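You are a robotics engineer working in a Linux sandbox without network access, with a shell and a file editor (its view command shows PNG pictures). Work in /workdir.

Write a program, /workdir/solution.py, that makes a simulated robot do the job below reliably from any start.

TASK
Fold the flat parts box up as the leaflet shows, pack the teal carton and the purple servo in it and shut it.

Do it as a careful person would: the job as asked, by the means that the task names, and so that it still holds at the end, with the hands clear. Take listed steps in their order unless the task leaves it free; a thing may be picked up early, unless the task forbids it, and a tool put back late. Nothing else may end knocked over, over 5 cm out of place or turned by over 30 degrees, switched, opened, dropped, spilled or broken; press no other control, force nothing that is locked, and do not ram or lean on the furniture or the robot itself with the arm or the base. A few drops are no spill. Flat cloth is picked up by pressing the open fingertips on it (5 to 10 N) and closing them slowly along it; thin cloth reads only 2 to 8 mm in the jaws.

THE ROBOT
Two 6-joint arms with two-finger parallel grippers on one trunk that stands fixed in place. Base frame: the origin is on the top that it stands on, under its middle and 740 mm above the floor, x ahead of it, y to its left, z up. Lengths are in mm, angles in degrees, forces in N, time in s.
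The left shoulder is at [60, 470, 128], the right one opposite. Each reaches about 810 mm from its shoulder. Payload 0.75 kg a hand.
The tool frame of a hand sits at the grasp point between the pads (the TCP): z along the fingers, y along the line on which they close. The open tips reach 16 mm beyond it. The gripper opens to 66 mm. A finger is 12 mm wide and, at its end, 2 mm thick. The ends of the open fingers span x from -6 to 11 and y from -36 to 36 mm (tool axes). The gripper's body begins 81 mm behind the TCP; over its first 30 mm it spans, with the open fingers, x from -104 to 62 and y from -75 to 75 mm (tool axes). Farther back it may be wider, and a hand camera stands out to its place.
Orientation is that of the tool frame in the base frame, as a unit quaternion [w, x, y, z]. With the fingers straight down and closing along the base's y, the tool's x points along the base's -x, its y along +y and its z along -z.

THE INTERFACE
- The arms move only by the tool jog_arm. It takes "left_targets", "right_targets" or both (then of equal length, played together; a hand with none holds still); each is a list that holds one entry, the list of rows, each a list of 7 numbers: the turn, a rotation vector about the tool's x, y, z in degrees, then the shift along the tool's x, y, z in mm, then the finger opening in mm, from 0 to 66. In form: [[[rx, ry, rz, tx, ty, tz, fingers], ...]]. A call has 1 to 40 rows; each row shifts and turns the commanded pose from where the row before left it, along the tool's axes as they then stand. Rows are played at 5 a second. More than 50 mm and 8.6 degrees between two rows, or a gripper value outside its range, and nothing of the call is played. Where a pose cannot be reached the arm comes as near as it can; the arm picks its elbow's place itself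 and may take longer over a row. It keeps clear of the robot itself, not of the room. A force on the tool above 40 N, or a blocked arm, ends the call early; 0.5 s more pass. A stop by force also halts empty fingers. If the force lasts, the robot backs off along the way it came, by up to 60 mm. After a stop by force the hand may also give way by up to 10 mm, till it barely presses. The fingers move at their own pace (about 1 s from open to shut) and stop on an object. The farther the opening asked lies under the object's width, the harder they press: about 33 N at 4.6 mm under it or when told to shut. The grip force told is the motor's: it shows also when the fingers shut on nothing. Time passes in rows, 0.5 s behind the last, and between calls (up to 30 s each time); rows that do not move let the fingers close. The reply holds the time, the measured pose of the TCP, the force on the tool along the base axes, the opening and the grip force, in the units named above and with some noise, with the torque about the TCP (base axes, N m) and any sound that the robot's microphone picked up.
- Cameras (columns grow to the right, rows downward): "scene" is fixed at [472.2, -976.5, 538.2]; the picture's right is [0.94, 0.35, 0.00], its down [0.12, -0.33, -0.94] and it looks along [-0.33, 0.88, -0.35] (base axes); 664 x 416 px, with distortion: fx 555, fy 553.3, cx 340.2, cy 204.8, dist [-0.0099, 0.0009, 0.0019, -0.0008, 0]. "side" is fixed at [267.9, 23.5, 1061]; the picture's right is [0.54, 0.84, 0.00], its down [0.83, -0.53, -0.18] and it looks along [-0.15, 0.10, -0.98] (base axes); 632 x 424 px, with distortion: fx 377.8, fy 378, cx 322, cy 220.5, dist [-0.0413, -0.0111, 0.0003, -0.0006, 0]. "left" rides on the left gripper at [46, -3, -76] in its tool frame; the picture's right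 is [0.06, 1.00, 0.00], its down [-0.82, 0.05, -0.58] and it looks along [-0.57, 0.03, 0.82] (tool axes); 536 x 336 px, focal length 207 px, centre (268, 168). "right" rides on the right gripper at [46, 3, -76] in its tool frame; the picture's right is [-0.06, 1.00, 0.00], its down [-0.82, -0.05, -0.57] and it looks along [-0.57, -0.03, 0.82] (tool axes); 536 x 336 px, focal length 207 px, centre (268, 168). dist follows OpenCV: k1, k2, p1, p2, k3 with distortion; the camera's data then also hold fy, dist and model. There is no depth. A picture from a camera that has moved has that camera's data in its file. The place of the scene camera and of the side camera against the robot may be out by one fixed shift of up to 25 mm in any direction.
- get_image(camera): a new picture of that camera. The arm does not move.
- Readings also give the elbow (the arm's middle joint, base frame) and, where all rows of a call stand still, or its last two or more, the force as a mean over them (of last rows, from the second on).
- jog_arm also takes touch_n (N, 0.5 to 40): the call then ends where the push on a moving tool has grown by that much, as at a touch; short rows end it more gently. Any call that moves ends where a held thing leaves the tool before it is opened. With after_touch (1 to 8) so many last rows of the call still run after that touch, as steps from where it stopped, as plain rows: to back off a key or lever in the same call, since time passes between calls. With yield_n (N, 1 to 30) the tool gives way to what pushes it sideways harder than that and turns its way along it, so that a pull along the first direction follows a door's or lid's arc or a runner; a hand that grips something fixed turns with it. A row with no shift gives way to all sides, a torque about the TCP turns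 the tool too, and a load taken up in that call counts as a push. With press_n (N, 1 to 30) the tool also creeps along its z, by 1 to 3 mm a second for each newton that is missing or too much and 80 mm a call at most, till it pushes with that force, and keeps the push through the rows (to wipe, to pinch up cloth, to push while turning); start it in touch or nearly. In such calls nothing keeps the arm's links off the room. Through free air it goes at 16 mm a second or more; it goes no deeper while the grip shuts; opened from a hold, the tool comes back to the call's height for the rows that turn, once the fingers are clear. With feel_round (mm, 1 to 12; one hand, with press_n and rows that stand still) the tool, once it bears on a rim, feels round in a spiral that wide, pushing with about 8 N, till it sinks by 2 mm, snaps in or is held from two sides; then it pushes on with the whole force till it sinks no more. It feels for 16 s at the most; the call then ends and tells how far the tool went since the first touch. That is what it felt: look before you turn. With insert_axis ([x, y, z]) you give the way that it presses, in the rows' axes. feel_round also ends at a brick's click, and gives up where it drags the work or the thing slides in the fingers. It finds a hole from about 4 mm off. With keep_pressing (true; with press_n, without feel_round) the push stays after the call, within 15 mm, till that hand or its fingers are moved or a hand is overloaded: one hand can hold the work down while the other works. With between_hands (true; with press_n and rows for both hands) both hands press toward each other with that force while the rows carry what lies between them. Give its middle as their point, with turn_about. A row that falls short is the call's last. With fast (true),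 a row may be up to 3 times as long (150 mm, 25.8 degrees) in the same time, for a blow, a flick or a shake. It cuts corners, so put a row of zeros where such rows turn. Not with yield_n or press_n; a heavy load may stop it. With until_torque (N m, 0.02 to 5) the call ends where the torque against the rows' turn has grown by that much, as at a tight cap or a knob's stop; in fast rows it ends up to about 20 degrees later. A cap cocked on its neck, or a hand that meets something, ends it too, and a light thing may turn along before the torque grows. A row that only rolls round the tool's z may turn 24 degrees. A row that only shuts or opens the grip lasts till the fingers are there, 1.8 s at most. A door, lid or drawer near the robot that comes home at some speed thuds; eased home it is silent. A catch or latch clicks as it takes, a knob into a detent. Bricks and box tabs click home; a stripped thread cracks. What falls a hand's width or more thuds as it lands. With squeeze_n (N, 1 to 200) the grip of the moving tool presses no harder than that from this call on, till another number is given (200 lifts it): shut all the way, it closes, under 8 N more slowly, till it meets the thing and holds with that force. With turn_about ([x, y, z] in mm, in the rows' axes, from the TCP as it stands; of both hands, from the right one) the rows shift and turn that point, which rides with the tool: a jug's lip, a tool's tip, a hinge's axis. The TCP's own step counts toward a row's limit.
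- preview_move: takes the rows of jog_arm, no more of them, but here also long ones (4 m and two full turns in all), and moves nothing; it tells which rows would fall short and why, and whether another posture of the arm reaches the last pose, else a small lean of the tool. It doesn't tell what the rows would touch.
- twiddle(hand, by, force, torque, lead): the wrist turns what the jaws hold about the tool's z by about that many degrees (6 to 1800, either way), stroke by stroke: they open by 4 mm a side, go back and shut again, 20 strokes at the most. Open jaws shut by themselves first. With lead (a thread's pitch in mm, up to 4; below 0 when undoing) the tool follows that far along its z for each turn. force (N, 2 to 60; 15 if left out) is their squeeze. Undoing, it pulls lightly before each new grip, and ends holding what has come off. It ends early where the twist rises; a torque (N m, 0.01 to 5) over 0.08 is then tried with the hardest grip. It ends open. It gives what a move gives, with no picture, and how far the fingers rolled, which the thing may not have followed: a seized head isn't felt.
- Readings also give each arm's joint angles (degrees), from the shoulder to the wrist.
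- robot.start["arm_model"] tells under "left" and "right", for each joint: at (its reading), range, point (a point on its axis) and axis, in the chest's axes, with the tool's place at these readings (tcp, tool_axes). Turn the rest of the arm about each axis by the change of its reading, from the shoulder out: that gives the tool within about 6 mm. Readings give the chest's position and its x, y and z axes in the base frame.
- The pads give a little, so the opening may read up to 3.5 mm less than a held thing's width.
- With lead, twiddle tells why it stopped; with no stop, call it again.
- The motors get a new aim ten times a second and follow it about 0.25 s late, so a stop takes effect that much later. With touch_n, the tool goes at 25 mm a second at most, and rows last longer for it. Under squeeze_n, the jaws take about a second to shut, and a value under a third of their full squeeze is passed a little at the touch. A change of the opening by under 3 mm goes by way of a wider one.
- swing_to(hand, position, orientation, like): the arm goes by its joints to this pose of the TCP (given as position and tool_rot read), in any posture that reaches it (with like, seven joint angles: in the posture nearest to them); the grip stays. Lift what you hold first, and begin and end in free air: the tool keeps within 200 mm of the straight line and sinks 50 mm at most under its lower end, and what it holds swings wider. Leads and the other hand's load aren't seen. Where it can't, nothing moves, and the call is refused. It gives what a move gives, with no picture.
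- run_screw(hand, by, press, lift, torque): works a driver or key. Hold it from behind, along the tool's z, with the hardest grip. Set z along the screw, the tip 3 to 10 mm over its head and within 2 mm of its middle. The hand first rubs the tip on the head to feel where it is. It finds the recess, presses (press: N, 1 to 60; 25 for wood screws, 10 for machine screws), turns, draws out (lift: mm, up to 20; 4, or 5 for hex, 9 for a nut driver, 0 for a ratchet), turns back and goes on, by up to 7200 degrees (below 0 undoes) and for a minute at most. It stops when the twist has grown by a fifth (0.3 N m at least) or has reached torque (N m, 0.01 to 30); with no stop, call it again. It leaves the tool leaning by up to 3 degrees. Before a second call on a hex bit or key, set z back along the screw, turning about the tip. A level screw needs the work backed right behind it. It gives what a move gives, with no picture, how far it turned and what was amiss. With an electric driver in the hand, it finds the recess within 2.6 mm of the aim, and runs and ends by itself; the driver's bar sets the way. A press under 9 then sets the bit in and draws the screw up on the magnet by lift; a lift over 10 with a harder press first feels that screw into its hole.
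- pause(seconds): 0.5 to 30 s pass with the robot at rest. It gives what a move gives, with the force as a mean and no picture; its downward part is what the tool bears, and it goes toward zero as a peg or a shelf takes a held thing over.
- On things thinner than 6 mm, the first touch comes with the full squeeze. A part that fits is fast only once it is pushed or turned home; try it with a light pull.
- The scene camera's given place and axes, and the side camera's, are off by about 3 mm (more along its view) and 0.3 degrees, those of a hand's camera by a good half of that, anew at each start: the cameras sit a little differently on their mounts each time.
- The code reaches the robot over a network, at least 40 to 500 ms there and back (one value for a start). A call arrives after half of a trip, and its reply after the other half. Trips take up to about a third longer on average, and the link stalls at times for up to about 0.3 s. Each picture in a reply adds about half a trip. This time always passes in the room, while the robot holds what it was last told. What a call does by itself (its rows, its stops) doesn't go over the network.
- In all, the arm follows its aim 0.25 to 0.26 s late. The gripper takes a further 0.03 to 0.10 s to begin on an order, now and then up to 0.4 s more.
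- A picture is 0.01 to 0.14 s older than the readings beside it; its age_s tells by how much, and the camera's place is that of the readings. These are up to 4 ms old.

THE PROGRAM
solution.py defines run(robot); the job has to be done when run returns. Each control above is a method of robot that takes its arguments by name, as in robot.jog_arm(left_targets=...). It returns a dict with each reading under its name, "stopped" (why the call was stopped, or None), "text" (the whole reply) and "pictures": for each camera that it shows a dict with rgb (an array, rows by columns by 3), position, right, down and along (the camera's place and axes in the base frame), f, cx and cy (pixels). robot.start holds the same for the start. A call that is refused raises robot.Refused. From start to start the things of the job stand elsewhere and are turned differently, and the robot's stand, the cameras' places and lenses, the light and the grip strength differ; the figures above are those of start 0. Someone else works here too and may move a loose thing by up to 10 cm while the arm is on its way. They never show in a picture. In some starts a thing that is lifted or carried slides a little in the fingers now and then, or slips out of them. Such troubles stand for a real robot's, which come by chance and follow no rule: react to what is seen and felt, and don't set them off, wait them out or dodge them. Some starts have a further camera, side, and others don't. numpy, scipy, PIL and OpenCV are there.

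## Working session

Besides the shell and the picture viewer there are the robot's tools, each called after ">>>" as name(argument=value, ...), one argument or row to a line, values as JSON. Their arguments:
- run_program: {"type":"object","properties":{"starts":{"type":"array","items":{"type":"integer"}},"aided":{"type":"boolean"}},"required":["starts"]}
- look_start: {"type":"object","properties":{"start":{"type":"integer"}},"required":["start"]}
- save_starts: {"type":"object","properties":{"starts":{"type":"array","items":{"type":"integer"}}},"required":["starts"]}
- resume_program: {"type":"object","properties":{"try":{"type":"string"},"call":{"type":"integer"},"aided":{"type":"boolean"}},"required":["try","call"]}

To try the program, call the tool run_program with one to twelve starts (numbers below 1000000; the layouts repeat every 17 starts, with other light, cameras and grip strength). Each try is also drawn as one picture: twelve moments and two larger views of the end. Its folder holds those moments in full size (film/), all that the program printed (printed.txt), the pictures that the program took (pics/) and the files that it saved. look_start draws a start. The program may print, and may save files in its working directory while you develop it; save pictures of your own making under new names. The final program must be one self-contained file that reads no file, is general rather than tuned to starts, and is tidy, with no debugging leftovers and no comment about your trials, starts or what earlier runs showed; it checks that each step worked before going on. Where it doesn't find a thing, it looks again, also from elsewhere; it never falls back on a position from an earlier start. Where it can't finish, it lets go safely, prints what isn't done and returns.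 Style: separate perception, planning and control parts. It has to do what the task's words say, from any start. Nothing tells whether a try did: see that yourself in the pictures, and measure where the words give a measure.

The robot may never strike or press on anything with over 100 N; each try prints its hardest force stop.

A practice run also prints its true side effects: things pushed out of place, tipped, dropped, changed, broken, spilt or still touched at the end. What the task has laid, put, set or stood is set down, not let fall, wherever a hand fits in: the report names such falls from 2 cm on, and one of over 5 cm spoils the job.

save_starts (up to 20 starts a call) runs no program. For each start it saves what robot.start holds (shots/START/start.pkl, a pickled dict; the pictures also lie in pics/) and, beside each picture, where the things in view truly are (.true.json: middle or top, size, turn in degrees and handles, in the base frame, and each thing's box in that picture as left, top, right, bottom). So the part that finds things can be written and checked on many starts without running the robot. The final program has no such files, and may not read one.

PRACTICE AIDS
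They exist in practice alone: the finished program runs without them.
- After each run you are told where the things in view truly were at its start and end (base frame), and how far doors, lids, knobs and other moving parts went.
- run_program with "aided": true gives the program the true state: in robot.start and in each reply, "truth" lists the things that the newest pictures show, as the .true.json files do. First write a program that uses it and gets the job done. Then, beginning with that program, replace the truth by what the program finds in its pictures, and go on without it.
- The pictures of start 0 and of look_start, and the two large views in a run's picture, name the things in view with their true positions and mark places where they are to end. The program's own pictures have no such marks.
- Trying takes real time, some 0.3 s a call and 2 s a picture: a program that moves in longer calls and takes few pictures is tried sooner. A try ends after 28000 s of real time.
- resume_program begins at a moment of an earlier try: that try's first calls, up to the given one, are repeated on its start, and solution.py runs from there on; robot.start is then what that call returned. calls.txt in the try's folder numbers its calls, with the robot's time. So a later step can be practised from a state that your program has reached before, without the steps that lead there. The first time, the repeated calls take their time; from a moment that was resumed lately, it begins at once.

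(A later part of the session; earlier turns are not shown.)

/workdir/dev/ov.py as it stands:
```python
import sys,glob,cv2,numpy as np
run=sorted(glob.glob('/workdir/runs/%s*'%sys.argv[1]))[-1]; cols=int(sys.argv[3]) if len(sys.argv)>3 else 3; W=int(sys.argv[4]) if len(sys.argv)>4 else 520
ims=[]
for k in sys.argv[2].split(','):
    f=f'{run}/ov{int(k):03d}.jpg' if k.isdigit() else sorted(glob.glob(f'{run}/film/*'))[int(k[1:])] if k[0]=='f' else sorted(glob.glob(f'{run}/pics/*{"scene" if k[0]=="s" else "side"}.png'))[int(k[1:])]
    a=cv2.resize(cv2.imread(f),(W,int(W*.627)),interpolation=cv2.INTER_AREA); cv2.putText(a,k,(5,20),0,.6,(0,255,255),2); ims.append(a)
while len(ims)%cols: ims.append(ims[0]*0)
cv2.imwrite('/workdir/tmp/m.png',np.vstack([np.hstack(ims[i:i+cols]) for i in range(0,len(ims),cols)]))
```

```bash
cd /workdir; W=150 dev/C 084_start94 bend_flap | grep -v "choose" | sed 's/ w[-+]=[0-9/]*//g' | sed -n '1,/== shut/p'
```

```text
# 084_start94
== bend_flap call 472 t771
 L74l 113/225 (179 -26 185) T(179 -25 -174)
 >back_u2039 t785 back=37 lid=41 flap=1 (1 147 48) F(4 5 0) g36/0 lean(-1 51) T(179 -25 2 -174 0)
 L75l 63/126 (179 -25 185) T(179 -25 -174) e--~91
 >twist_2053 t795 back=37 lid=41 flap=1 (-0 167 209) F(3 -21 -6) g66/0 lean(0 -38) T(179 -25 2 -174 0)
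 >twist_2055 t797 back=30 lid=54 flap=43 (-1 150 196) F(-2 24 6) g2/26 lean(0 -37) T(178 -28 2 -174 0)
#488 twist_flap2057 F (-2 155 184) lag(0 0 0) F(-4 13 -0) g2 q(76 25 86 87 8 -1) left hand out of reach, approached as far as the arm can: row 7 (row 
 >twist_2058 t799 back=31 lid=46 flap=80 (-2 155 184) F(-4 13 -0) g2/26 lean(0 -66) T(179 -29 2 -176 0)
#491 twist_flap2061 F (-3 155 188) lag(0 0 0) F(-2 8 -1) g2 q(76 24 87 97 8 -11) left hand out of reach, approached as far as the arm can: row 1 (row 
 L76l 109/220 (179 -31 184) T(179 -33 -176) back=48/43 lid=45/42 flap=46/55[3]
== lower_lid call 493 t811
 >lower_2086 t820 back=76 lid=51 (-0 92 68) F(4 7 3) g36/0 lean(-0 51) T(179 -35 2 -176 0)
 !501 stopped in row 18 (right hand): the force on the tool change
#501 lower_lid2089 N (-3 65 66) lag(0 0 0) F(-1 -1 -2) g36 q(56 -3 142 100 26 -32) stopped in row 18 (right hand): the force on the tool changed by as
 >lower_2091 t824 back=90 lid=61 flap=46 (-3 65 66) F(-1 -1 -2) g36/1 lean(-0 51) T(181 -33 2 -176 0)
 front finger (-1 -84 47)
 >lower_2103 t831 back=89 lid=58 flap=46 (-1 52 77) F(4 5 1) g64/0 lean(-0 39) T(179 -26 2 -178 0)
== tuck_flap call 508 t831
 C77l (177 -29 183) T(179 -25 -178) back=88/92 lid=58/55 flap=46/41
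 >watch_2116 t833 back=88 lid=58 flap=46 (3 -141 165) F(3 -7 -4) g66/0 lean(1 -41) T(179 -24 2 -178 0)
 C78l (179 -25 183) T(179 -24 -178) back=-99/45 lid=45/48 flap=46/43
 >watch_2116 t845 lid=45 flap=46 (5 -133 168) F(5 -7 -4) g66/0 lean(0 -41) T(179 -24 2 -178 0)
 L79l 109/201 (179 -25 183) T(179 -24 -178) back~45
 >back_u2039 t861 back=50 lid=45 flap=46 (2 134 54) F(3 6 1) g36/0 lean(-0 51) T(179 -24 2 -178 0)
 L80l 56/105 (179 -23 183) T(179 -24 -178) back=50/45
 >twist_2053 t870 back=50 lid=45 flap=46 (1 93 210) F(2 -12 -3) g66/0 lean(0 -48) T(179 -24 2 -178 0)
 >twist_2055 t871 back=48 lid=49 flap=44 (-2 95 212) F(1 -1 -0) g3/13 lean(-0 -48) T(179 -24 2 -178 0)
 >twist_2058 t875 back=45 lid=22 flap=130 (-7 162 180) F(3 -16 5) g2/26 lean(1 -75) T(183 -24 5 -178 3)
 L81l 97/187 (180 -31 182) T(178 -25 -180) front=90/85 inner=96/101 back=41/43 flap=72/67[5]
 >lower_2086 t898 back=73 lid=54 (-2 92 69) F(4 8 2) g35/0 lean(-0 51) T(179 -34 2 179 0)
 !545 stopped in row 17 (right hand): the force on the tool change
#545 lower_lid2089 N (-3 64 66) lag(0 0 0) F(-1 -1 -0) g36 q(58 -4 143 105 23 -34) stopped in row 17 (right hand): the force on the tool changed by as
 >lower_2091 t903 back=90 lid=61 flap=72 (-3 64 66) F(-1 -1 -0) g36/3 lean(0 51) T(180 -34 2 179 0)
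 front finger (-3 -83 48)
 >lower_2103 t910 back=88 lid=58 flap=72 (1 50 76) F(3 7 1) g64/0 lean(-0 39) T(179 -25 2 179 0)
 C82l (179 -33 181) T(179 -25 179) back=88/83 lid=58/65 flap=72/70
 >watch_2116 t912 back=88 lid=58 flap=72 (-1 -140 164) F(4 -7 -3) g66/0 lean(1 -41) T(179 -24 2 179 0)
 L83l 22/47 (179 -31 181) T(179 -24 179) front=90/85 inner=96/102 back=89/84 lid=57/64
 >push_f2134 t928 back=89 lid=66 flap=79 (1 -50 105) F(-3 15 1) g50/1 lean(0 -14) T(179 -24 2 179 0)
 >push_f2136 t933 back=89 lid=69 flap=118 (-1 -45 95) F(-5 10 -1) g37/1 lean(0 -40) T(179 -24 2 179 0)
 >push_f2138 t937 back=89 lid=72 flap=125 (-0 -47 82) F(-0 0 4) g36/2 lean(1 -49) T(179 -24 2 179 0)
 >push_f2140 t939 back=89 lid=79 flap=97 (3 -59 76) F(2 -9 0) g46/0 lean(0 -26) T(179 -24 2 179 0)
 C84l (183 -35 181) T(179 -24 179) back=89/87 lid=80/72 flap=96/65
 >watch_2116 t944 back=89 lid=79 flap=96 (4 -137 164) F(-4 10 1) g66/0 lean(1 -43) T(179 -24 2 179 0)
 L85l 13/43 (185 -29 181) T(179 -24 179) front=90/85 inner=96/102 lid=79/71 flap=96/67
 >push_f2134 t962 back=89 lid=79 flap=96 (-1 -55 104) F(-3 13 -0) g50/0 lean(0 -13) T(179 -23 2 179 0)
 >push_f2136 t966 back=89 lid=76 flap=97 (0 -48 94) F(-4 10 -2) g35/0 lean(0 -44) T(179 -23 2 179 0)
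 >push_f2138 t969 back=89 lid=77 flap=106 (-1 -50 83) F(-1 1 2) g36/0 lean(1 -52) T(179 -23 2 179 0)
 >push_f2140 t972 back=88 lid=84 flap=94 (1 -63 76) F(2 -9 -0) g46/0 lean(0 -26) T(177 -16 2 178 0)
 C86l (182 -35 181) T(177 -16 178) back=87/91 lid=83/68 flap=93/66
 >watch_2116 t977 back=87 lid=83 flap=93 (-6 -144 159) F(-5 9 2) g66/0 lean(1 -37) T(177 -16 2 178 0)
 L87l 10/40 (183 -32 181) T(177 -16 178) front=90/85 inner=96/103 back=87/91 lid=83/67 flap=93/66
 >push_f2134 t994 back=87 lid=83 flap=93 (1 -58 105) F(-5 14 1) g50/0 lean(0 -13) T(177 -16 2 178 0)
 >push_f2136 t998 back=87 lid=82 flap=107 (-3 -52 94) F(-4 5 -0) g34/2 lean(0 -47) T(176 -21 2 178 0)
 >push_f2138 t1003 back=87 lid=80 flap=116 (2 -50 81) F(2 -3 3) g36/1 lean(1 -54) T(174 -21 2 179 0)
 >push_f2140 t1006 back=88 lid=84 flap=93 (4 -65 77) F(3 -10 -1) g45/1 lean(0 -26) T(173 -9 2 178 0)
 C88l (179 -39 182) T(173 -9 178) back=87/91 lid=84/67 flap=93/67
 >watch_2116 t1011 back=87 lid=84 flap=93 (-9 -146 163) F(-4 9 1) g66/0 lean(0 -40) T(173 -9 2 178 0)
 C89l (169 -48 182) T(173 -9 178) back=-99/86 lid=84/88 flap=93/88
 >watch_2116 t1025 lid=84 flap=93 (-12 -148 165) F(2 -7 -2) g66/0 lean(-0 -40) T(173 -9 2 178 0)
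 L90l 44/111 (171 -48 182) T(173 -9 178) front=90/83 inner=96/103 flap=93/88
 >back_u2039 t1046 back=90 lid=92 flap=88 (0 70 53) F(3 11 9) g37/4 lean(0 52) T(177 -57 2 180 0)
 L91l 29/58 (174 -50 183) T(177 -56 180) front=90/83 inner=96/103 back=90/86 lid=92/88 flap=88/93
 !630 stopped in row 11 (left hand): the force on the tool passed 
#630 twist_flap2051 F (-2 -46 122) lag(0 0 0) F(-2 5 -4) g60 q(66 37 129 156 101 -88) stopped in row 11 (left hand): the force on the tool passed its 
 !631 stopped in row 4 (left hand): the force on the tool passed i
#631 twist_flap2052 F (-3 -51 140) lag(0 0 0) F(-2 4 -4) g65 q(67 41 125 157 111 -94) stopped in row 4 (left hand): the force on the tool passed its l
 !632 stopped in row 3 (left hand): the arm was blocked (forearm o
#632 twist_flap2052 F (-3 -55 147) lag(0 0 0) F(-1 0 -1) g66 q(67 42 124 158 116 -96) stopped in row 3 (left hand): the arm was blocked (forearm on so
 >twist_2053 t1056 back=90 lid=93 (-3 -55 147) F(-1 0 -1) g66/0 lean(-2 -53) T(179 -57 2 180 0)
 !634 stopped in row 3 (left hand): the arm was blocked (forearm o
#634 twist_flap2054 F (-2 -58 151) lag(0 0 0) F(-1 0 -0) g1 q(67 42 123 158 117 -96) stopped in row 3 (left hand): the arm was blocked (forearm on som
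 >twist_2055 t1058 back=90 lid=93 (-2 -58 151) F(-1 0 -0) g1/0 lean(-2 -52) T(179 -57 2 180 0)
 !636 stopped in row 2 (left hand): the arm was blocked (forearm o
#636 twist_flap2057 F (-2 -59 154) lag(0 0 0) F(0 2 -2) g0 q(68 42 123 158 118 -96) stopped in row 2 (left hand): the arm was blocked (forearm on some
 >twist_2058 t1059 back=89 lid=93 (-2 -59 154) F(0 2 -2) g0/18 lean(-2 -51) T(179 -57 2 180 0)
 !639 stopped in row 7 (left hand): the force on the tool passed i
#639 twist_flap2061 F (-29 -14 152) lag(0 0 0) F(-1 -0 3) g0 q(66 33 123 160 92 -88) stopped in row 7 (left hand): the force on the tool passed its li
 !640 stopped in row 2 (right hand): the held thing left the tool;
#640 twist_flap2066 F (-28 -17 157) lag(0 0 0) F(3 -9 11) g46 q(66 32 124 160 92 -88) stopped in row 2 (right hand): the held thing left the tool; the
#642 twist_flap2066 F (0 -136 162) lag(0 -1 -2) F(-1 1 5) g66 hardest press of base, trunk or arm so far: 41 N
 L92l 71/143 (191 -62 181) T(190 -63 178) front=90/83 inner=94/104 back=88/90 flap=88/16[3]
#644 hover1045 F (-1 -42 222) lag(-1 -1 -5) F(2 -7 -1) g66 hardest press of base, trunk or arm so far: 41 N
 L93l 27/88 (215 -60 182) T(190 -63 178) front=90/83 inner=94/104 flap=88/16
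 !646 stopped in row 11 (left hand): the force on the tool passed 
#646 twist_flap2051 F (11 -117 130) lag(0 0 0) F(-0 0 -1) g66 q(53 15 142 139 75 -83) stopped in row 11 (left hand): the force on the tool passed its 
 !647 stopped in row 4 (left hand): the force on the tool passed i
#647 twist_flap2052 F (11 -116 141) lag(0 0 0) F(-3 4 -4) g66 q(53 19 141 140 84 -89) stopped in row 4 (left hand): the force on the tool passed its l
 !648 stopped in row 4 (left hand): the force on the tool passed i
#648 twist_flap2052 F (9 -110 147) lag(0 0 0) F(-4 7 -7) g66 q(53 23 139 142 91 -94) stopped in row 4 (left hand): the force on the tool passed its li
 >twist_2053 t1085 back=88 lid=92 flap=88 (9 -110 147) F(-4 7 -7) g66/0 lean(-2 -77) T(190 -63 2 178 0)
 !650 stopped in row 7 (left hand): the force on the tool passed i
#650 twist_flap2054 F (7 -109 152) lag(0 0 0) F(-2 4 -4) g0 q(54 26 137 142 96 -98) stopped in row 7 (left hand): the force on the tool passed its lim
 >twist_2055 t1087 back=88 lid=92 flap=88 (7 -109 152) F(-2 4 -4) g0/0 lean(-2 -73) T(190 -63 2 178 0)
 !652 stopped in row 5 (left hand): the force on the tool passed i
#652 twist_flap2057 F (5 -107 154) lag(0 0 0) F(-4 5 -5) g0 q(54 29 135 143 101 -101) stopped in row 5 (left hand): the force on the tool passed its l
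 >twist_2058 t1089 back=90 lid=90 flap=90 (5 -107 154) F(-4 5 -5) g0/0 lean(-2 -69) T(194 -65 2 175 0)
#655 twist_flap2061 F (0 16 238) lag(0 3 -10) F(-5 13 -2) g46 hardest press of base, trunk or arm so far: 41 N
#656 twist_flap2066 F (1 -137 167) lag(1 -1 1) F(-2 3 5) g66 hardest press of base, trunk or arm so far: 41 N
 L94l 62/131 (205 -68 180) T(194 -65 174) inner=94/105 flap=90/52[1]
#658 lower_lid2082 F (1 -137 93) lag(1 -2 3) F(1 2 3) g36 hardest press of base, trunk or arm so far: 41 N
#659 lower_lid2083 F (2 -111 45) lag(2 -6 -1) F(3 -7 2) g36 hardest press of base, trunk or arm so far: 41 N
#660 lower_lid2083 F (-1 -105 45) lag(-1 -0 -1) F(4 -8 2) g36 hardest press of base, trunk or arm so far: 41 N
#661 lower_lid2084 F (-1 -87 45) lag(-1 -2 -1) F(5 -20 8) g36 hardest press of base, trunk or arm so far: 41 N
#662 lower_lid2085 N (-3 120 61) lag(-8 9 7) F(-5 -4 -5) g36 hardest press of base, trunk or arm so far: 41 N
#663 lower_lid2085 N (-2 109 65) lag(-8 12 7) F(5 6 2) g36 hardest press of base, trunk or arm so far: 41 N
#664 lower_lid2085 N (-4 96 68) lag(-10 13 9) F(4 7 2) g36 hardest press of base, trunk or arm so far: 41 N
 >lower_2086 t1118 back=88 lid=90 flap=90 (-4 96 68) F(4 7 2) g36/0 lean(2 52) T(196 -71 2 175 0)
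 !666 stopped in row 20 (right hand): the force on the tool change
#666 lower_lid2089 N (-10 65 66) lag(0 0 0) F(-3 -2 -0) g36 q(49 -7 147 102 27 -33) stopped in row 20 (right hand): the force on the tool changed by a
 >lower_2091 t1123 back=90 lid=87 flap=93 (-10 65 66) F(-3 -2 -0) g36/2 lean(2 52) T(198 -69 2 175 0)
 front finger (-2 -84 46)
#668 lower_lid2097 N (-9 62 66) lag(1 0 -0) F(-5 -5 -4) g64 hardest press of base, trunk or arm so far: 41 N
#669 lower_lid2098 N (3 55 71) lag(3 4 -4) F(-2 -1 -6) g64 hardest press of base, trunk or arm so far: 41 N
#670 lower_lid2098 N (2 52 73) lag(4 6 -3) F(3 6 -3) g65 hardest press of base, trunk or arm so far: 41 N
#671 lower_lid2098 N (-1 50 72) lag(2 7 -2) F(5 12 -1) g65 hardest press of base, trunk or arm so far: 41 N
#672 lower_lid2100 F (-2 -131 77) lag(-2 4 -3) F(-5 10 -4) g36 hardest press of base, trunk or arm so far: 41 N
 >lower_2103 t1130 back=90 lid=82 flap=96 (-0 51 74) F(3 7 1) g65/0 lean(-0 39) T(200 -64 2 175 0)
#674 watch_lid2108 F (-1 -136 163) lag(-1 -1 -1) F(5 -7 -4) g66 hardest press of base, trunk or arm so far: 41 N
 C95l (208 -68 181) T(200 -64 175) back=90/91 lid=82/82 flap=96/93
 >watch_2116 t1132 back=90 lid=82 flap=96 (1 -139 164) F(5 -7 -4) g66/0 lean(-0 -39) T(200 -63 2 175 0)
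#677 hover1045 F (-3 -54 184) lag(-2 1 -1) F(5 -14 -7) g66 hardest press of base, trunk or arm so far: 41 N
 L96l 40/80 (204 -70 179) T(200 -63 175) inner=94/105 lid=82/82 flap=96/93
#679 push_flap_in2132 F (-4 -48 165) lag(-3 2 5) F(-2 2 6) g56 hardest press of base, trunk or arm so far: 41 N
#680 push_flap_in2133 F (3 -47 105) lag(-1 3 -8) F(-5 16 1) g42 hardest press of base, trunk or arm so far: 41 N
#681 push_flap_in2133 F (1 -53 104) lag(-1 2 -7) F(-5 14 0) g42 hardest press of base, trunk or arm so far: 41 N
#682 push_flap_in2133 F (1 -54 101) lag(-0 2 -7) F(-5 13 -0) g42 hardest press of base, trunk or arm so far: 41 N
 >push_f2134 t1148 back=90 lid=82 flap=96 (1 -54 101) F(-5 13 -0) g42/0 lean(-0 -27) T(200 -63 2 175 0)
#684 push_flap_in2135 F (-1 -61 110) lag(-2 -2 1) F(4 -11 -2) g46 hardest press of base, trunk or arm so far: 41 N
#685 push_flap_in2135 F (1 -50 93) lag(-0 2 -7) F(-7 14 -1) g40 hardest press of base, trunk or arm so far: 41 N
#686 push_flap_in2135 F (1 -47 93) lag(0 3 -6) F(-6 12 -3) g32 hardest press of base, trunk or arm so far: 41 N
 >push_f2136 t1152 back=90 lid=82 flap=96 (1 -47 93) F(-6 12 -3) g32/0 lean(-0 -45) T(200 -62 2 175 0)
#688 push_flap_in2137 F (-0 -51 87) lag(0 3 -4) F(-5 9 -3) g33 hardest press of base, trunk or arm so far: 41 N
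#689 push_flap_in2137 F (-0 -53 85) lag(-0 4 5) F(-1 3 3) g34 hardest press of base, trunk or arm so far: 41 N
 >push_f2138 t1155 back=90 lid=84 flap=95 (-0 -53 85) F(-1 3 3) g34/0 lean(0 -53) T(200 -62 2 175 0)
#691 push_flap_in2139 F (-0 -68 76) lag(-1 -1 1) F(4 -9 -1) g46 hardest press of base, trunk or arm so far: 41 N
 >push_f2140 t1158 back=90 lid=89 flap=91 (-0 -68 76) F(4 -9 -1) g46/0 lean(0 -24) T(200 -62 2 175 0)
#693 push_flap_in2141 F (1 -79 94) lag(1 0 -11) F(-1 1 -6) g46 hardest press of base, trunk or arm so far: 41 N
#694 watch_lid2108 F (-2 -131 162) lag(-1 2 -2) F(-5 11 -0) g66 hardest press of base, trunk or arm so far: 41 N
 C97l (206 -67 179) T(200 -62 175) back=90/92 lid=89/88 flap=91/88
 >watch_2116 t1163 back=90 lid=89 flap=91 (3 -126 157) F(-5 11 -0) g66/0 lean(-2 -39) T(200 -62 2 175 0)
== shut_lid call 696 t1163
```

```bash
cd /workdir; python3 dev/ov.py 084_start94 82,84,86,88 2 700; cat src/c_tracker.py
```

```text
# ======================================================================================
# Perception
# ======================================================================================


CORNER = (8.0, 33.5)  # tool x and y of the fingertip corner that the hand camera sees


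class Shot:
    """One picture of a hand camera, with the readings that belong to it."""

    def __init__(self, hand, picture, reading, mount_errors):
        self.hand = hand
        self.rgb = np.ascontiguousarray(picture["rgb"])
        self.focal, self.centre = picture["f"], vec(picture["cx"], picture["cy"])
        self.tool = tool_frame(reading, hand)
        axes = np.column_stack([picture[key] for key in ("right", "down", "along")])
        self.mount = self.tool.relative(Frame(axes, vec(*picture["position"])))
        error = self.mount_error(reading[hand + "_gripper_width"])
        if error is not None:
            mount_errors.append(error)
        if mount_errors:
            self.mount = Frame(self.mount.axes, self.mount.origin + np.median(mount_errors, 0))
        logs = np.log(self.rgb.astype(np.float32) + 8)
        self.free = self.clear_of_fingers(reading[hand + "_gripper_width"])
        red, blue = self.rgb[..., 0].astype(float), self.rgb[..., 2]
        dark = (red < 75) & (red < 1.5 * blue + 10)
        robot = cv2.dilate(cv2.morphologyEx(dark.astype(np.uint8), cv2.MORPH_OPEN,
                                            np.ones((7, 7))), np.ones((3, 3)))
        warm = (red > 1.15 * blue + 5) & self.free
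        # Channels: brightness, greyness, usable, card-coloured.
        self.layers = np.dstack([logs[..., 1], logs[..., 2] - logs[..., 1],
                                 self.free & (robot == 0), warm]).astype(np.float32)

    def project(self, points):
        """Pixels of points given in the camera's frame."""
        return points[..., :2] / np.maximum(points[..., 2:], 1.0) * self.focal + self.centre

    def mount_error(self, opening):
        """How far the camera sits from its given place, told by the open fingers' corners."""
        if opening < OPEN - 1.5:
            return None
        rows, sums = [], []
        for side in (-1, 1):
            corner = vec(CORNER[0], side * CORNER[1], TIP)
            left, top = np.rint(self.project(self.mount.inside(corner))).astype(int) - 18
            patch = cv2.resize(self.rgb[top:top + 36, left:left + 36, 0], None, fx=4, fy=4)
            finger, ground = np.percentile(patch, [10, 70])
            if np.percentile(patch[:12], 5) < 0.75 * ground or ground < 2 * finger:
                return None
            down, across = np.nonzero(patch < (finger + ground) / 2)
            apex = np.argmin(down + 0.7 * side * across)
            pixel = vec(left + (across[apex] + 0.5) / 4, top + (down[apex] + 0.5) / 4)
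            ray = self.mount.axes @ unit([*((pixel - self.centre) / self.focal), 1])
            rows.append(np.eye(3) - np.outer(ray, ray))
            sums.append(rows[-1] @ (corner - self.mount.origin))
        error = np.linalg.lstsq(np.vstack(rows), np.concatenate(sums), rcond=None)[0]
        fits = norm(np.vstack(rows) @ error - np.concatenate(sums)) < 1.0
        return error if fits and norm(error) < 9 else None

    def clear_of_fingers(self, opening):
        mask = np.ones(self.rgb.shape[:2], np.uint8)
        outline = [(8, -1, 17), (8, 5, 17), (17, 32, -35), (17, 150, -35), (-20, 150, -68),
                   (-20, -1, -68), (-8, -1, 17)]
        for side in (-1, 1):
            corners = np.array(outline, float) + [0, opening / 2, 0]
            pixels = self.project(self.mount.inside(corners * [1, side, 1]))
            cv2.fillPoly(mask, [np.rint(pixels).astype(np.int32)], 0)
        return mask > 0

    def sample(self, image, pixels):
        grid = np.clip(pixels - 0.5, -99, 999).astype(np.float32).reshape(len(pixels), -1, 2)
        values = cv2.remap(image, grid, None, cv2.INTER_LINEAR)
        return values.reshape(pixels.shape[:-1] + image.shape[2:])

    def line_maps(self, slack):
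        """For eight directions: how near each pixel lies to a line on something card-coloured."""
        light = cv2.GaussianBlur(self.layers[..., 0], (0, 0), 1.0)
        dx, dy = (cv2.Sobel(light, -1, *order, scale=1 / 8) for order in ((1, 0), (0, 1)))
        dxx, dxy, dyy = (cv2.Sobel(light, -1, *order, scale=1 / 4) for order in ((2, 0), (1, 1), (0, 2)))
        valid = cv2.erode(self.layers[..., 2], np.ones((5, 5))) * cv2.dilate(self.layers[..., 3], np.ones((5, 5)))
        maps = []
        for direction in np.arange(8) * 22.5:
            a, b = -sin(direction), cos(direction)
            stroke = np.zeros((13, 13), np.float32)
            for t in np.arange(-6, 6.1, 0.25):
                stroke[round(6 - t * a), round(6 + t * b)] += 1 / 49
            thin = cv2.filter2D(a * a * dxx + 2 * a * b * dxy + b * b * dyy, -1, stroke)
            step = np.abs(cv2.filter2D(a * dx + b * dy, -1, stroke))
            maps.append(np.tanh(np.maximum(thin / 0.025, step / 0.06)) * valid)
        maps = (maps - np.median(maps, 0)).astype(np.float32)
        disc = cv2.getStructuringElement(cv2.MORPH_ELLIPSE, (2 * slack + 1,) * 2)
        maps = np.array([cv2.GaussianBlur(cv2.dilate(each, disc), (0, 0), slack * 0.6) for each in maps])
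        return np.pad((maps - 0.2) * self.layers[..., 2], ((0, 0), (1, 1), (1, 1)))


Match = namedtuple("Match", "pieces points pixels normals scale offsets strength usable")
Fit = namedtuple("Fit", "score count state covariance")


class Tracker:
    """Kalman filter over the box's pose, its fold angles and each hand's pose error.

    It is corrected by matching the model's creases and cut edges to a picture.
    """

    BOX = np.arange(6)  # x, y, z, pitch, roll, yaw
    ERROR = {"left": np.arange(6, 12), "right": np.arange(12, 18)}
    FOLDS = 18
    HAND_ERROR = vec(8, 8, 5, 2.6, 2.8, 3.8)

    def __init__(self):
        self.state = np.zeros(self.FOLDS + len(NAMES))
        spread = [0.05] * 6 + [*self.HAND_ERROR] * 2 + [0.05] * len(NAMES)
        self.covariance = np.diag(np.square(spread))
        self.votes = {}  # for each doubted fold: the angles in question and their points
        self.margins = {}  # dev
        self.covered = []  # panels that lie out of sight inside the box
        self.random = np.random.default_rng(0)

    # ---- what is believed

    def box(self, state=None):
        x, y, z, pitch, roll, yaw = (self.state if state is None else state)[self.BOX]
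        return Frame(turn(yaw * Z) @ turn([pitch, roll, 0]), vec(x, y, z))

    def angle(self, name):
        return self.state[self.FOLDS + NAMES.index(name)]

    def panel(self, name):
        """The frame that maps flat-blank coordinates of a panel into the box frame."""
        return panel_frames(self.state[self.FOLDS:])[name]

    def true_tool(self, hand, read, state=None):
        error = (self.state if state is None else state)[self.ERROR[hand]]
        return Frame(turn(error[3:]) @ read.axes, read.origin + error[:3])

    def read_tool(self, hand, true):
        error = self.state[self.ERROR[hand]]
        return Frame(turn(error[3:]).T @ true.axes, true.origin - error[:3])

    def camera(self, shot, state=None):
        return self.true_tool(shot.hand, shot.tool, state).carry(shot.mount)

    # ---- what the robot's own actions change

    def assume(self, index, value, spread):
        self.state[index] = value
        self.covariance[index, :] = self.covariance[:, index] = 0
        self.covariance[index, index] = np.square(spread)

    def expect(self, name, angle, spread):
        self.assume([self.FOLDS + NAMES.index(name)], angle, spread)
        self.votes.pop(name, None)

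    def doubt(self, name, low, high, likely):
        """A fold has been worked on: its angle is open until the pictures agree on one."""
        angles = np.arange(low, high + 0.1, 1.5)
        self.expect(name, likely, 0.05)
        self.votes[name] = (angles, -np.abs(angles - likely) / 60)

    def place_box(self, x, y, yaw, spread, yaw_spread):
        self.assume([0, 1, 5], (x, y, yaw), (spread, spread, yaw_spread))

    def loosen(self, index, spread):
        self.covariance[index, index] += np.square(spread)

    def loosen_box(self, spread, yaw_spread):
        self.loosen([0, 1, 5], (spread, spread, yaw_spread))

    def loosen_folds(self, spread):
        folded = self.FOLDS + np.flatnonzero(np.abs(self.state[self.FOLDS:]) > 10)
        self.loosen(folded, spread)

    def loosen_hand(self, hand, shift, turned):
        """A hand's error wanders about zero as the hand moves."""
        index, usual = self.ERROR[hand], self.HAND_ERROR
        change = np.repeat([2 + 0.008 * shift + 0.02 * turned, 0.5 + 0.012 * turned], 3)
        kept = np.sqrt(1 - np.minimum(change / usual, 0.9) ** 2)
        self.state[index] *= kept
        self.covariance[index, :] *= kept[:, None]
        self.covariance[:, index] *= kept
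        self.loosen(index, usual * np.sqrt(1 - kept ** 2))

    # ---- matching

    def lines(self, shot, state, pieces):
        """The chosen edge pieces in the box frame, and the camera there."""
        frames = panel_frames(state[self.FOLDS:])
        camera = self.box(state).relative(self.camera(shot, state))
        panel = EDGES.panel[pieces]
        axes = np.array([frame.axes for frame in frames.values()])[panel]
        origins = np.array([frame.origin for frame in frames.values()])[panel]
        middle, span, outward = (np.einsum("nij,nj->ni", axes, column[pieces])
                                 for column in EDGES[:3])
        middle += origins
        sight, face = camera.origin - middle, axes[:, :, 2]
        on_face = EDGES.crease[pieces] | ((sight * outward).sum(1) < 0)
        middle += face * (np.sign((sight * face).sum(1)) * on_face * BOARD / 2)[:, None]
        return middle, span, outward, camera, frames

    def match(self, shot, state, pieces, reach):
        """How much the picture looks like each piece, at offsets across it (in pixels)."""
        middle, span, outward, camera, frames = self.lines(shot, state, pieces)
        pixels = shot.project(camera.inside(middle))
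        along = shot.project(camera.inside(middle + span / 2)) - shot.project(
            camera.inside(middle - span / 2))
        length = np.linalg.norm(along, axis=1)
        normals = along[:, ::-1] * [1, -1] / (length[:, None] + 1e-9)
        gain = ((shot.project(camera.inside(middle + outward)) - pixels) * normals).sum(1)
        normals *= np.where(gain < 0, -1, 1)[:, None]
        depth = camera.inside(middle)[:, 2]
        size = vec(*shot.rgb.shape[1::-1])
        keep = (depth > 30) & (length > 2) & (np.abs(pixels - size / 2) < size / 2 + reach).all(1)
        keep[keep] = ~hidden_by_panels(middle[keep], camera.origin, frames)
        if not keep.any():
            return None
        pieces, pixels, normals, along = pieces[keep], pixels[keep], normals[keep], along[keep]
        scale = shot.focal / depth[keep]

        offsets = np.arange(-reach - 7, reach + 7.1, 0.5)
        taps = np.linspace(-0.45, 0.45, 7)
        values = shot.sample(shot.layers, pixels[:, None, None]
                             + normals[:, None, None] * offsets[:, None, None]
                             + along[:, None, None] * taps[:, None])
        usable = minimum_filter1d(values[..., 2].min(2), 11, axis=1) > 0.5
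        light, grey, _, warm = np.moveaxis(values.mean(2), -1, 0)

        def derivative(profile, width, order):
            centred = profile - profile.mean(1, keepdims=True)
            return gaussian_filter1d(centred, 2 * width, 1, order, truncate=5) * (2 * width) ** order

        thin, wide = derivative(light, 1.1, 2), derivative(light, 2.2, 2)
        step = np.abs(derivative(light, 1.2, 1))
        close = (scale > 1.2)[:, None]
        groove = np.where(close, wide, derivative(light, 1.4, 2)) - 0.35 * step
        lying = ((middle[keep, 2] < 5) & (np.abs(outward[keep, 2]) < 0.2))[:, None]
        folded = (np.abs(state[self.FOLDS + EDGES.panel[pieces]]) > 20)[:, None]
        crease = np.where(folded, np.maximum(groove / 0.025, step / 0.05), groove / 0.012)
        flat_cut = np.maximum(-derivative(grey, 1.2, 1) / 0.015, (thin - 0.35 * step) / 0.04)
        raised_cut = np.maximum(np.where(close, wide, thin) / 0.06, step / 0.09)
        strength = np.where(EDGES.crease[pieces, None], crease,
                            np.where(lying, flat_cut, raised_cut))
        on_card = np.maximum(np.roll(warm, 8, 1), np.roll(warm, -8, 1)) > 0.5
        strength = np.tanh(strength).clip(0) * on_card * usable
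        return Match(pieces, middle[keep], pixels, normals, scale, offsets, strength, usable)

    def jacobian(self, shot, state, found):
        """By how many pixels each piece moves across itself with each entry of the state."""
        box, camera = self.box(state), self.camera(shot, state)
        points = box(found.points)
        local = camera.inside(points)
        slope = np.column_stack([found.normals, -(found.normals * local[:, :2]).sum(1) / local[:, 2]])
        slope = slope * found.scale[:, None] @ camera.axes.T

        def turning(pivot):
            return np.radians(np.cross(points - pivot, slope))

        jacobian = np.zeros((len(points), len(state)))
        jacobian[:, self.BOX] = np.column_stack([slope, turning(box.origin) @ box.axes])
        wrist = self.true_tool(shot.hand, shot.tool, state).origin
        jacobian[:, self.ERROR[shot.hand]] = -np.column_stack([slope, turning(wrist)])
        frames = panel_frames(state[self.FOLDS:])
        for index, (name, panel) in enumerate(PANELS.items()):
            frame = box.carry(frames[name])
            rate = turning(frame(panel.outward * panel.hinge + Z * BOARD / 2)) @ frame.axes @ np.cross(panel.outward, Z)
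            jacobian[:, self.FOLDS + index] = rate * np.isin(EDGES.panel[found.pieces], family(name))
        return jacobian.clip(-40, 40)

    def search(self, shot, prior, covariance, pieces):
        """Cross-entropy search over the poses and the less certain folds, coarse to fine."""
        folds = self.FOLDS + np.flatnonzero(np.diag(covariance)[self.FOLDS:] > 4.5)
        index = np.r_[self.BOX, self.ERROR[shot.hand], folds]
        covariance = covariance[np.ix_(index, index)]
        information, state = np.linalg.inv(covariance), prior.copy()
        for reach, share in ((32, 1.5), (20, 0.4), (10, 0.08), (5, 0.01)):
            found = self.match(shot, state, pieces, reach)
            if found is None:
                break
            jacobian = self.jacobian(shot, state, found)[:, index]
            expected = np.median(np.sqrt(((jacobian @ covariance) * jacobian).sum(1) * share))
            mean, spread = np.zeros(len(index)), covariance * share
            rows = np.arange(len(jacobian))
            evidence = found.strength - 0.15 * found.usable
            for k in range(7):
                width = max(0.5, min(expected / 3, reach / 7) * 0.75 ** k)
                smooth = gaussian_filter1d(evidence, 2 * width, 1) * np.sqrt(width + 0.5)
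                trials = mean + self.random.standard_normal((1200, len(index))) @ np.linalg.cholesky(spread).T
                trials[0] = mean
                columns = np.rint((trials @ jacobian.T - found.offsets[0]) * 2).astype(int)
                away = trials + (state - prior)[index]
                scores = smooth[rows, columns.clip(0, len(found.offsets) - 1)].sum(1)
                scores -= 0.25 * ((away @ information) * away).sum(1)
                best = trials[np.argsort(-scores)[:60]]
                mean, spread = best.mean(0), np.cov(best.T) * 1.3 + covariance * 1e-5
            state[index] += mean
        return state

    def sweep(self, shot, centre, reach, yaws, count):
        """Slide the whole model over the table; the best few places as (x, y, yaw)."""
        middle, span, _, eye, frames = self.lines(shot, self.state, self.settled_pieces())
        seen = np.flatnonzero(~hidden_by_panels(middle, eye.origin, frames))[::2]
        ends = np.stack([middle[seen] - span[seen] / 2, middle[seen] + span[seen] / 2])
        camera, maps = self.camera(shot), shot.line_maps(4)
        offsets = np.arange(-reach, reach + 1, 7.0)
        places = np.array([(x, y, 0) for x in offsets for y in offsets]) + centre
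        origins = camera.inside(places).astype(np.float32)[:, None, None]
        scores = []
        for yaw in yaws:
            local = origins + (ends @ turn(yaw * Z).T @ camera.axes).astype(np.float32)
            a, b = np.moveaxis(shot.project(local), 1, 0)
            way = np.rint(np.arctan2(*(b - a).T[::-1]).T * 8 / np.pi).astype(int) % 8
            column, row = np.moveaxis(((a + b) / 2 + 1).clip(0, vec(*maps.shape[:0:-1]) - 1).astype(int), -1, 0)
            scores.append((maps[way, row, column] * (local[:, 0, :, 2] > 30)).sum(1))
        scores, best = np.array(scores), []
        for _ in range(count):
            turned, place = np.unravel_index(scores.argmax(), scores.shape)
            best.append((*places[place, :2], yaws[turned]))
            close = np.linalg.norm(places - places[place], axis=1) < 22
            scores[np.outer(np.abs(yaws - yaws[turned]) < 13, close)] = -np.inf
        return best

    @staticmethod
    def peaks(found, slack=0.0):
        """For each piece: the offset and strength of its best match nearby, and if it shows."""
        tolerance = (1.0 + 1.2 * found.scale + slack)[:, None]
        weighted = found.strength * np.exp(-0.5 * (found.offsets / tolerance) ** 2)
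        columns = weighted.argmax(1)
        return found.offsets[columns], weighted.max(1), found.usable[:, len(found.offsets) // 2]

    def evidence(self, shot, state, pieces, known=None):
        """Points for the pieces that show and against those that should. Pieces that fall
        on a line which the `known` ones already explain count for nothing."""
        found = self.match(shot, state, pieces, 4)
        if found is None:
            return 0.0, 0
        _, strength, shows = self.peaks(found)
        if known is not None:
            gap = found.pixels[:, None] - known.pixels
            shows = shows & ~((np.abs((gap * known.normals).sum(2)) < 2 + known.scale)
                              & (np.linalg.norm(gap, axis=2) < 9 * known.scale)
                              & (np.abs(found.normals @ known.normals.T) > 0.95)).any(1)
        return float((strength - 0.42)[shows].sum()), int(shows.sum())

    def pieces_of(self, names):
        """Which pieces move when these panels turn."""
        moving = np.zeros(len(EDGES.panel), bool)
        for name in names:
            members = family(name)
            moving |= np.isin(EDGES.panel, members) & ~(EDGES.crease & (EDGES.panel == members[0]))
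        return moving

    def settled_pieces(self):
        """The pieces whose place in the box is known."""
        return np.flatnonzero(~self.pieces_of([*self.votes, *self.covered]))

    def fold_evidence(self, shot, name, angles):
        """How well a panel's edges match the picture at each of these fold angles."""
        open_children = [other for other in self.votes if NAMES.index(other) in family(name)[1:]]
        pieces = np.flatnonzero(self.pieces_of([name]) & ~self.pieces_of(open_children))
        known = self.match(shot, self.state, self.settled_pieces(), 4)
        trial, scores = self.state.copy(), []
        for angle in angles:
            trial[self.FOLDS + NAMES.index(name)] = angle
            scores.append(self.evidence(shot, trial, pieces, known)[0])
        return np.array(scores)

    def vote(self, shot):
        """Add a picture's say on the doubted folds, and close those that it makes clear."""
        for name in [name for name in NAMES if name in self.votes]:
            angles, votes = self.votes[name]
            votes += self.fold_evidence(shot, name, angles)
            best = angles[np.argmax(gaussian_filter1d(votes, 1.0))]
            self.state[self.FOLDS + NAMES.index(name)] = best
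            rival = votes[np.abs(angles - best) > 10].max(initial=0.0)
            self.margins[name] = votes.max() - max(rival, 0.0)  # dev
            if votes.max() > rival + 4:
                self.expect(name, best, 2)

    def refine(self, shot, prior, covariance, state, pieces):
        """Iterated Kalman correction from the pieces that match."""
        narrowed = covariance
        for slack in (2.0, 1.0, 0.0):
            found = self.match(shot, state, pieces, 6)
            if found is None:
                break
            offsets, strength, _ = self.peaks(found, slack)
            good = strength > 0.35
            if good.sum() < 6:
                break
            jacobian = self.jacobian(shot, state, found)[good]
            noise = np.diag(((0.8 + 1.2 * found.scale[good]) / strength[good]) ** 2)
            cross = covariance @ jacobian.T
            gain = np.linalg.solve(jacobian @ cross + noise, cross.T).T
            state = prior + gain @ (offsets[good] + jacobian @ (state - prior))
            narrowed = covariance - gain @ cross.T
        return state, (narrowed + narrowed.T) / 2

    def fit(self, shot, spread, place=None):
        """The best explanation of a picture, with the box this much less certain, or at
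        another place. The filter stays as it is."""
        prior, covariance, index = self.state.copy(), self.covariance.copy(), [0, 1, 5]
        if place is not None:
            prior[index], covariance[index, :], covariance[:, index] = place, 0, 0
        covariance[index, index] += np.square([spread, spread, spread / 4])
        pieces = self.settled_pieces()
        state = self.search(shot, prior, covariance, pieces)
        state, covariance = self.refine(shot, prior, covariance, state, pieces)
        return Fit(*self.evidence(shot, state, pieces), state, covariance)

    def fit_anywhere(self, shot, centre, reach, yaws, count=3):
        fits = [self.fit(shot, 6, place) for place in self.sweep(shot, centre, reach, yaws, count)]
        return max(fits, key=lambda fit: fit.score)

    def adopt(self, shot, fit):
        self.state, self.covariance = fit.state, fit.covariance
        self.vote(shot)

    def choose(self, shot, guesses, enough=1.0):
        """Adopt the guess, a dict of fold angles and their spreads, that fits a picture best.
        The first guess is taken at once if its score for each piece is enough."""
        state, covariance, fits = self.state, self.covariance, []
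        for guess in guesses:
            self.state, self.covariance = state.copy(), covariance.copy()
            for name, (angle, spread) in guess.items():
                self.expect(name, angle, spread)
            fits.append(max((self.fit(shot, spread) for spread in (1, 6)), key=lambda fit: fit.score))
            if fits[0].score > enough * fits[0].count:
                break
        log('   choose', [(ii(fit[:2]), ii([fit.state[18 + NAMES.index(n)] for n in guess])) for fit in sorted(fits, key=lambda f: .2 * f.count - f.score)[:3]])
        self.adopt(shot, max(fits, key=lambda fit: fit.score - 0.2 * fit.count))

    def correct(self, shot, loose):
        """Take in a picture; tells whether the box was recognised in it. A loose box is
        also sought farther off, in case it has been moved."""
        best = self.fit(shot, 1)
        for spread in (6, 16):
            if best.count < 20 or best.score < 0.36 * best.count:
                other = self.fit(shot, spread)
                best = other if other.score > best.score + 2 else best
        if loose and (best.count < 60 or best.score < 0.36 * best.count):
            other = self.fit_anywhere(shot, self.box().origin, 112, self.state[5] + np.arange(-24, 25, 4))
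            if other.score > max(15, 1.15 * best.score + 4, 0.25 * other.count):
                best = other
        self.quality = best[:2]  # dev
        if best.count < 15 or best.score < 0.17 * best.count:
            return False
        self.adopt(shot, best)
        return True
```

View /workdir/tmp/m.png

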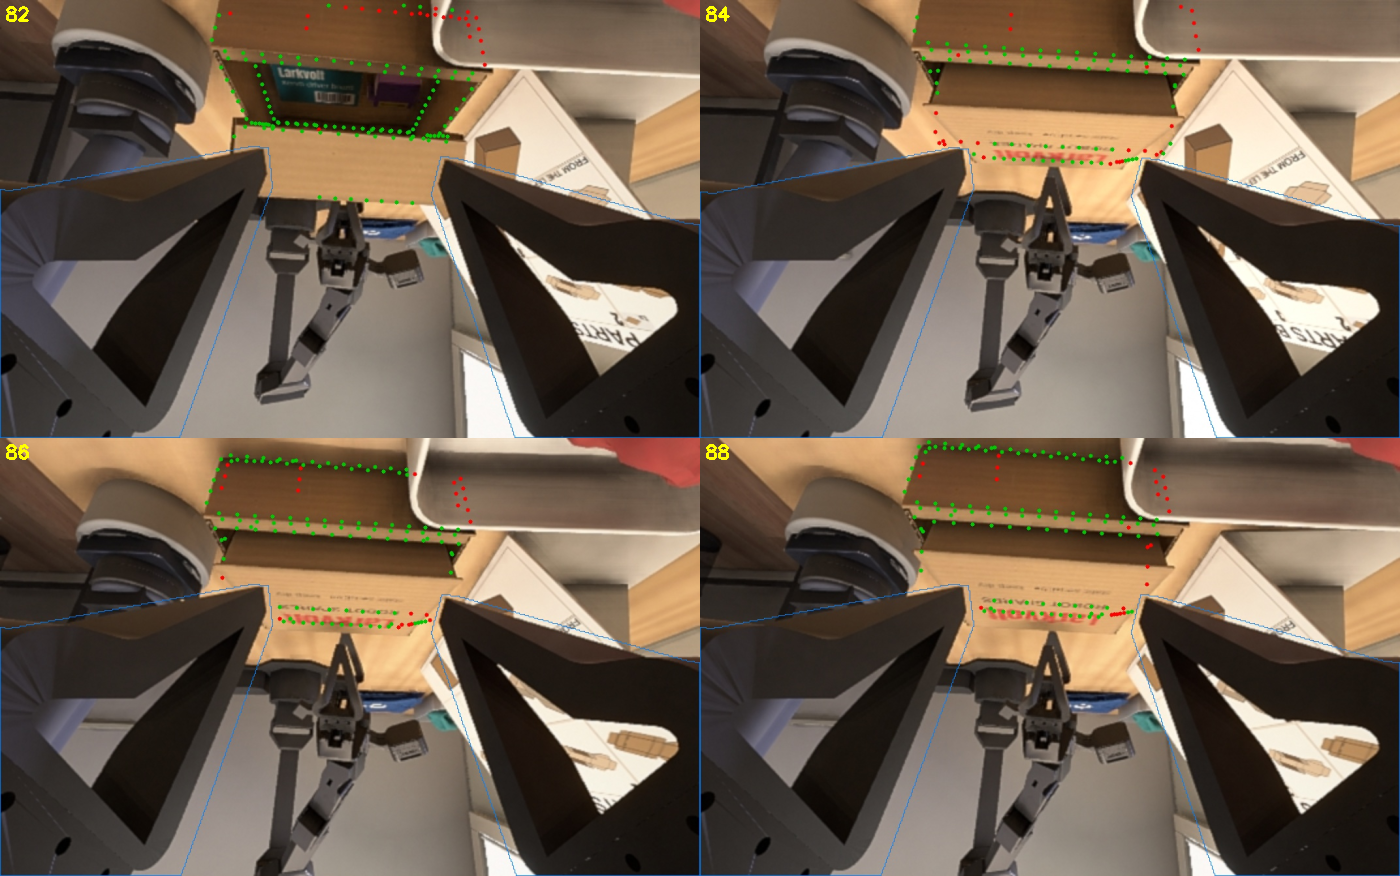

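```bash
cd /workdir; cat src/d_items.py; cat tmp/wv.py; grep -B1 "C8[468]l" runs/084_start94/log.txt | grep choose; grep -B1 "C67l" runs/084_start100/log.txt | grep choose; sed -n '/== shut/,$p' runs/084_start102/log.txt | grep "choose\| C" | cut -c1-140
```

```text
# ---- the two things to pack

# Blocks are (x from, x to, y from, y to, z from, z to); the fingers close along y.
Item = namedtuple("Item", "name blocks width height")
CARTON = Item("teal carton", [(-41, 41, -26, 26, 0, 16)], 52, 16)
SERVO = Item("purple servo", [(-20, 20, -18.5, 18.5, 0, 20), (-27, 27, 8, 11, 1, 19)], 37, 20)
Sighting = namedtuple("Sighting", "place yaw quality")


def colour_votes(shot, item):
    """Pixels of the item's own colour, and for each pixel how much it speaks for the item."""
    logs = np.log(cv2.GaussianBlur(shot.rgb, (3, 3), 0).astype(np.float32) + 12)
    red, green, blue = np.moveaxis(logs, -1, 0)
    teal = (green - red > 0.12) & (blue - red > 0.12) & (blue - green < 0.35)
    purple = (blue - green > 0.2) & (red - green > 0.1)
    own, other = (teal, purple) if item is CARTON else (purple, teal)
    own = cv2.morphologyEx((own & shot.free).astype(np.uint8), cv2.MORPH_OPEN, np.ones((2, 2)))
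    votes = np.where(other | (blue - red < -0.25), -1.0, 0.35 if item is CARTON else -0.3)
    if item is SERVO:
        votes[green - blue > 0.85] = 0.3  # its yellow label
    votes[green < np.log(50)] = 0.0
    return own, (np.where(own, 1.0, votes) * shot.free).astype(np.float32)


def contents_show(shot, camera):
    """Whether a camera, given in the box frame, sees the items' colours inside the tray."""
    corners = np.array([(x, y, z) for x in (-75, 75) for y in (-70, 70) for z in (0, 25)], float)
    inside = np.zeros(shot.free.shape, np.uint8)
    cv2.fillConvexPoly(inside, cv2.convexHull(shot.project(camera.inside(corners)).clip(-500, 1000).astype(np.int32)), 1)
    return sum((colour_votes(shot, item)[0] & inside).sum() for item in (CARTON, SERVO)) > 150


def find_item(shot, camera, item, near, within, level=0.0):
    """Fit the item's outline, lying at this level, to the picture; None if it is not there."""
    own, votes = colour_votes(shot, item)
    blocks = [np.array([(x, y, z) for x in b[:2] for y in b[2:4] for z in b[4:]], float)
              for b in item.blocks]

    def match(x, y, yaw):
        """The votes inside the outline, and its area."""
        frame = camera.relative(Frame(turn(yaw * Z), vec(x, y, level)))
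        corners = [shot.project(frame(block)).clip(-500, 1000) for block in blocks]
        low = np.vstack(corners).min(0).astype(int).clip(0)
        high = np.vstack(corners).max(0).astype(int).clip(0) + 2
        window = votes[low[1]:high[1], low[0]:high[0]]
        if window.size == 0:
            return 0.0, 1.0
        mask = np.zeros(window.shape, np.uint8)
        hulls = [cv2.convexHull(np.rint((each - low - 0.5) * 8).astype(np.int32)) for each in corners]
        for hull in hulls:
            cv2.fillConvexPoly(mask, hull, 1, shift=3)
        return float(window[mask > 0].sum()), cv2.contourArea(hulls[0]) / 64 + 1

    def climb(guess):
        best = match(*guess)[0]
        for size in (8, 4, 2, 1):
            for _ in range(12):
                trials = [guess + size * way * vec(1, 1, 1.5) for way in np.r_[np.eye(3), -np.eye(3)]]
                scores = [match(*trial)[0] for trial in trials]
                if max(scores) <= best:
                    break
                best, guess = max(scores), trials[int(np.argmax(scores))]
        return best, guess

    sightings = []
    _, _, stats, centres = cv2.connectedComponentsWithStats(cv2.dilate(own, np.ones((7, 7))))
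    for label in 1 + np.argsort(-stats[1:, cv2.CC_STAT_AREA])[:4]:
        ray = camera.axes @ vec(*((centres[label] - shot.centre) / shot.focal), 1)
        place = camera.origin + ray * (level + item.height - camera.origin[2]) / min(ray[2], -0.05)
        if norm((place - near)[:2]) > within:
            continue
        starts = [vec(*place[:2], yaw) for yaw in range(0, 180 if item is CARTON else 360, 30)]
        x, y, yaw = max(map(climb, starts), key=lambda result: result[0])[1]
        score, area = match(x, y, yaw)
        if score > 0.25 * area and stats[label, cv2.CC_STAT_AREA] > 0.2 * area:
            sightings.append(Sighting(vec(x, y, level), yaw, score / area))
    return max(sightings, key=lambda sighting: sighting.quality, default=None)
exec(open('/workdir/dev/lib.py').read())
log=print
def ii(v): return '('+' '.join('%.0f'%a for a in v)+')'
def load(run,k):
    d=pickle.load(open(glob.glob(f'/workdir/runs/{run}*')[0]+f'/shot{k:03d}.pkl','rb'))
    T=Tracker(); T.state,T.covariance=[a.copy() for a in d['prior']]; T.votes=d['votes']; T.covered=d['cov']
    s=Shot(d['cam'],d['pic'],d['r'],list(d['me'])); s.truth=d['truth']
    return T,s
if __name__=='__main__':
  for run,k in (('079',22),('079',24),('079',23),('079',12),('073_start75',68),('073_start75',70),('073_start82',57),('073_start82',59),('079',5),('079',9)):
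    T,s=load(run,k); b,ang=truth_of(s.truth)
    for w in(-1,1): T.doubt(('wing',w),30,115,90)
    keep={w:T.votes['wing',w][1] for w in(-1,1)}; A=T.votes['wing',1][0]
    T.correct(s,True)
    print(run,k,ii(T.quality),[(ang.get(('wing',w)),round(T.angle(('wing',w))),round(T.margins['wing',w],1)) for w in(-1,1)])
    for w in(-1,1): print('    ',ii(keep[w][20:54:2]))
  print('    ',ii(A[20:54:2]))
   choose [('(37 104)', '(87 72 65)'), ('(39 133)', '(92 78 100)'), ('(36 114)', '(89 74 42)')]
   choose [('(50 123)', '(91 68 66)'), ('(50 123)', '(87 72 65)'), ('(50 123)', '(87 73 44)')]
   choose [('(48 124)', '(91 67 67)'), ('(49 131)', '(85 72 37)'), ('(52 143)', '(89 67 40)')]
   choose [('(39 105)', '(87 71 70)'), ('(39 105)', '(90 67 71)'), ('(40 110)', '(93 77 100)')]
   choose [('(41 103)', '(88 82 93)'), ('(40 100)', '(84 87 88)'), ('(38 105)', '(91 78 99)')]
  C80r (153 6 -2) T(152 -10 -2) back=88/88 lid=92/82 flap=88/93
   choose [('(41 104)', '(85 86 88)'), ('(41 111)', '(88 83 95)'), ('(40 110)', '(91 78 99)')]
  C81r (152 5 -2) T(152 -10 -2) back=88/85 lid=93/86 flap=87/88
   choose [('(42 106)', '(85 86 88)'), ('(41 114)', '(88 82 93)'), ('(41 113)', '(91 79 99)')]
  C82r (152 7 -2) T(153 -8 -2) back=88/85 lid=92/86 flap=88/88
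```

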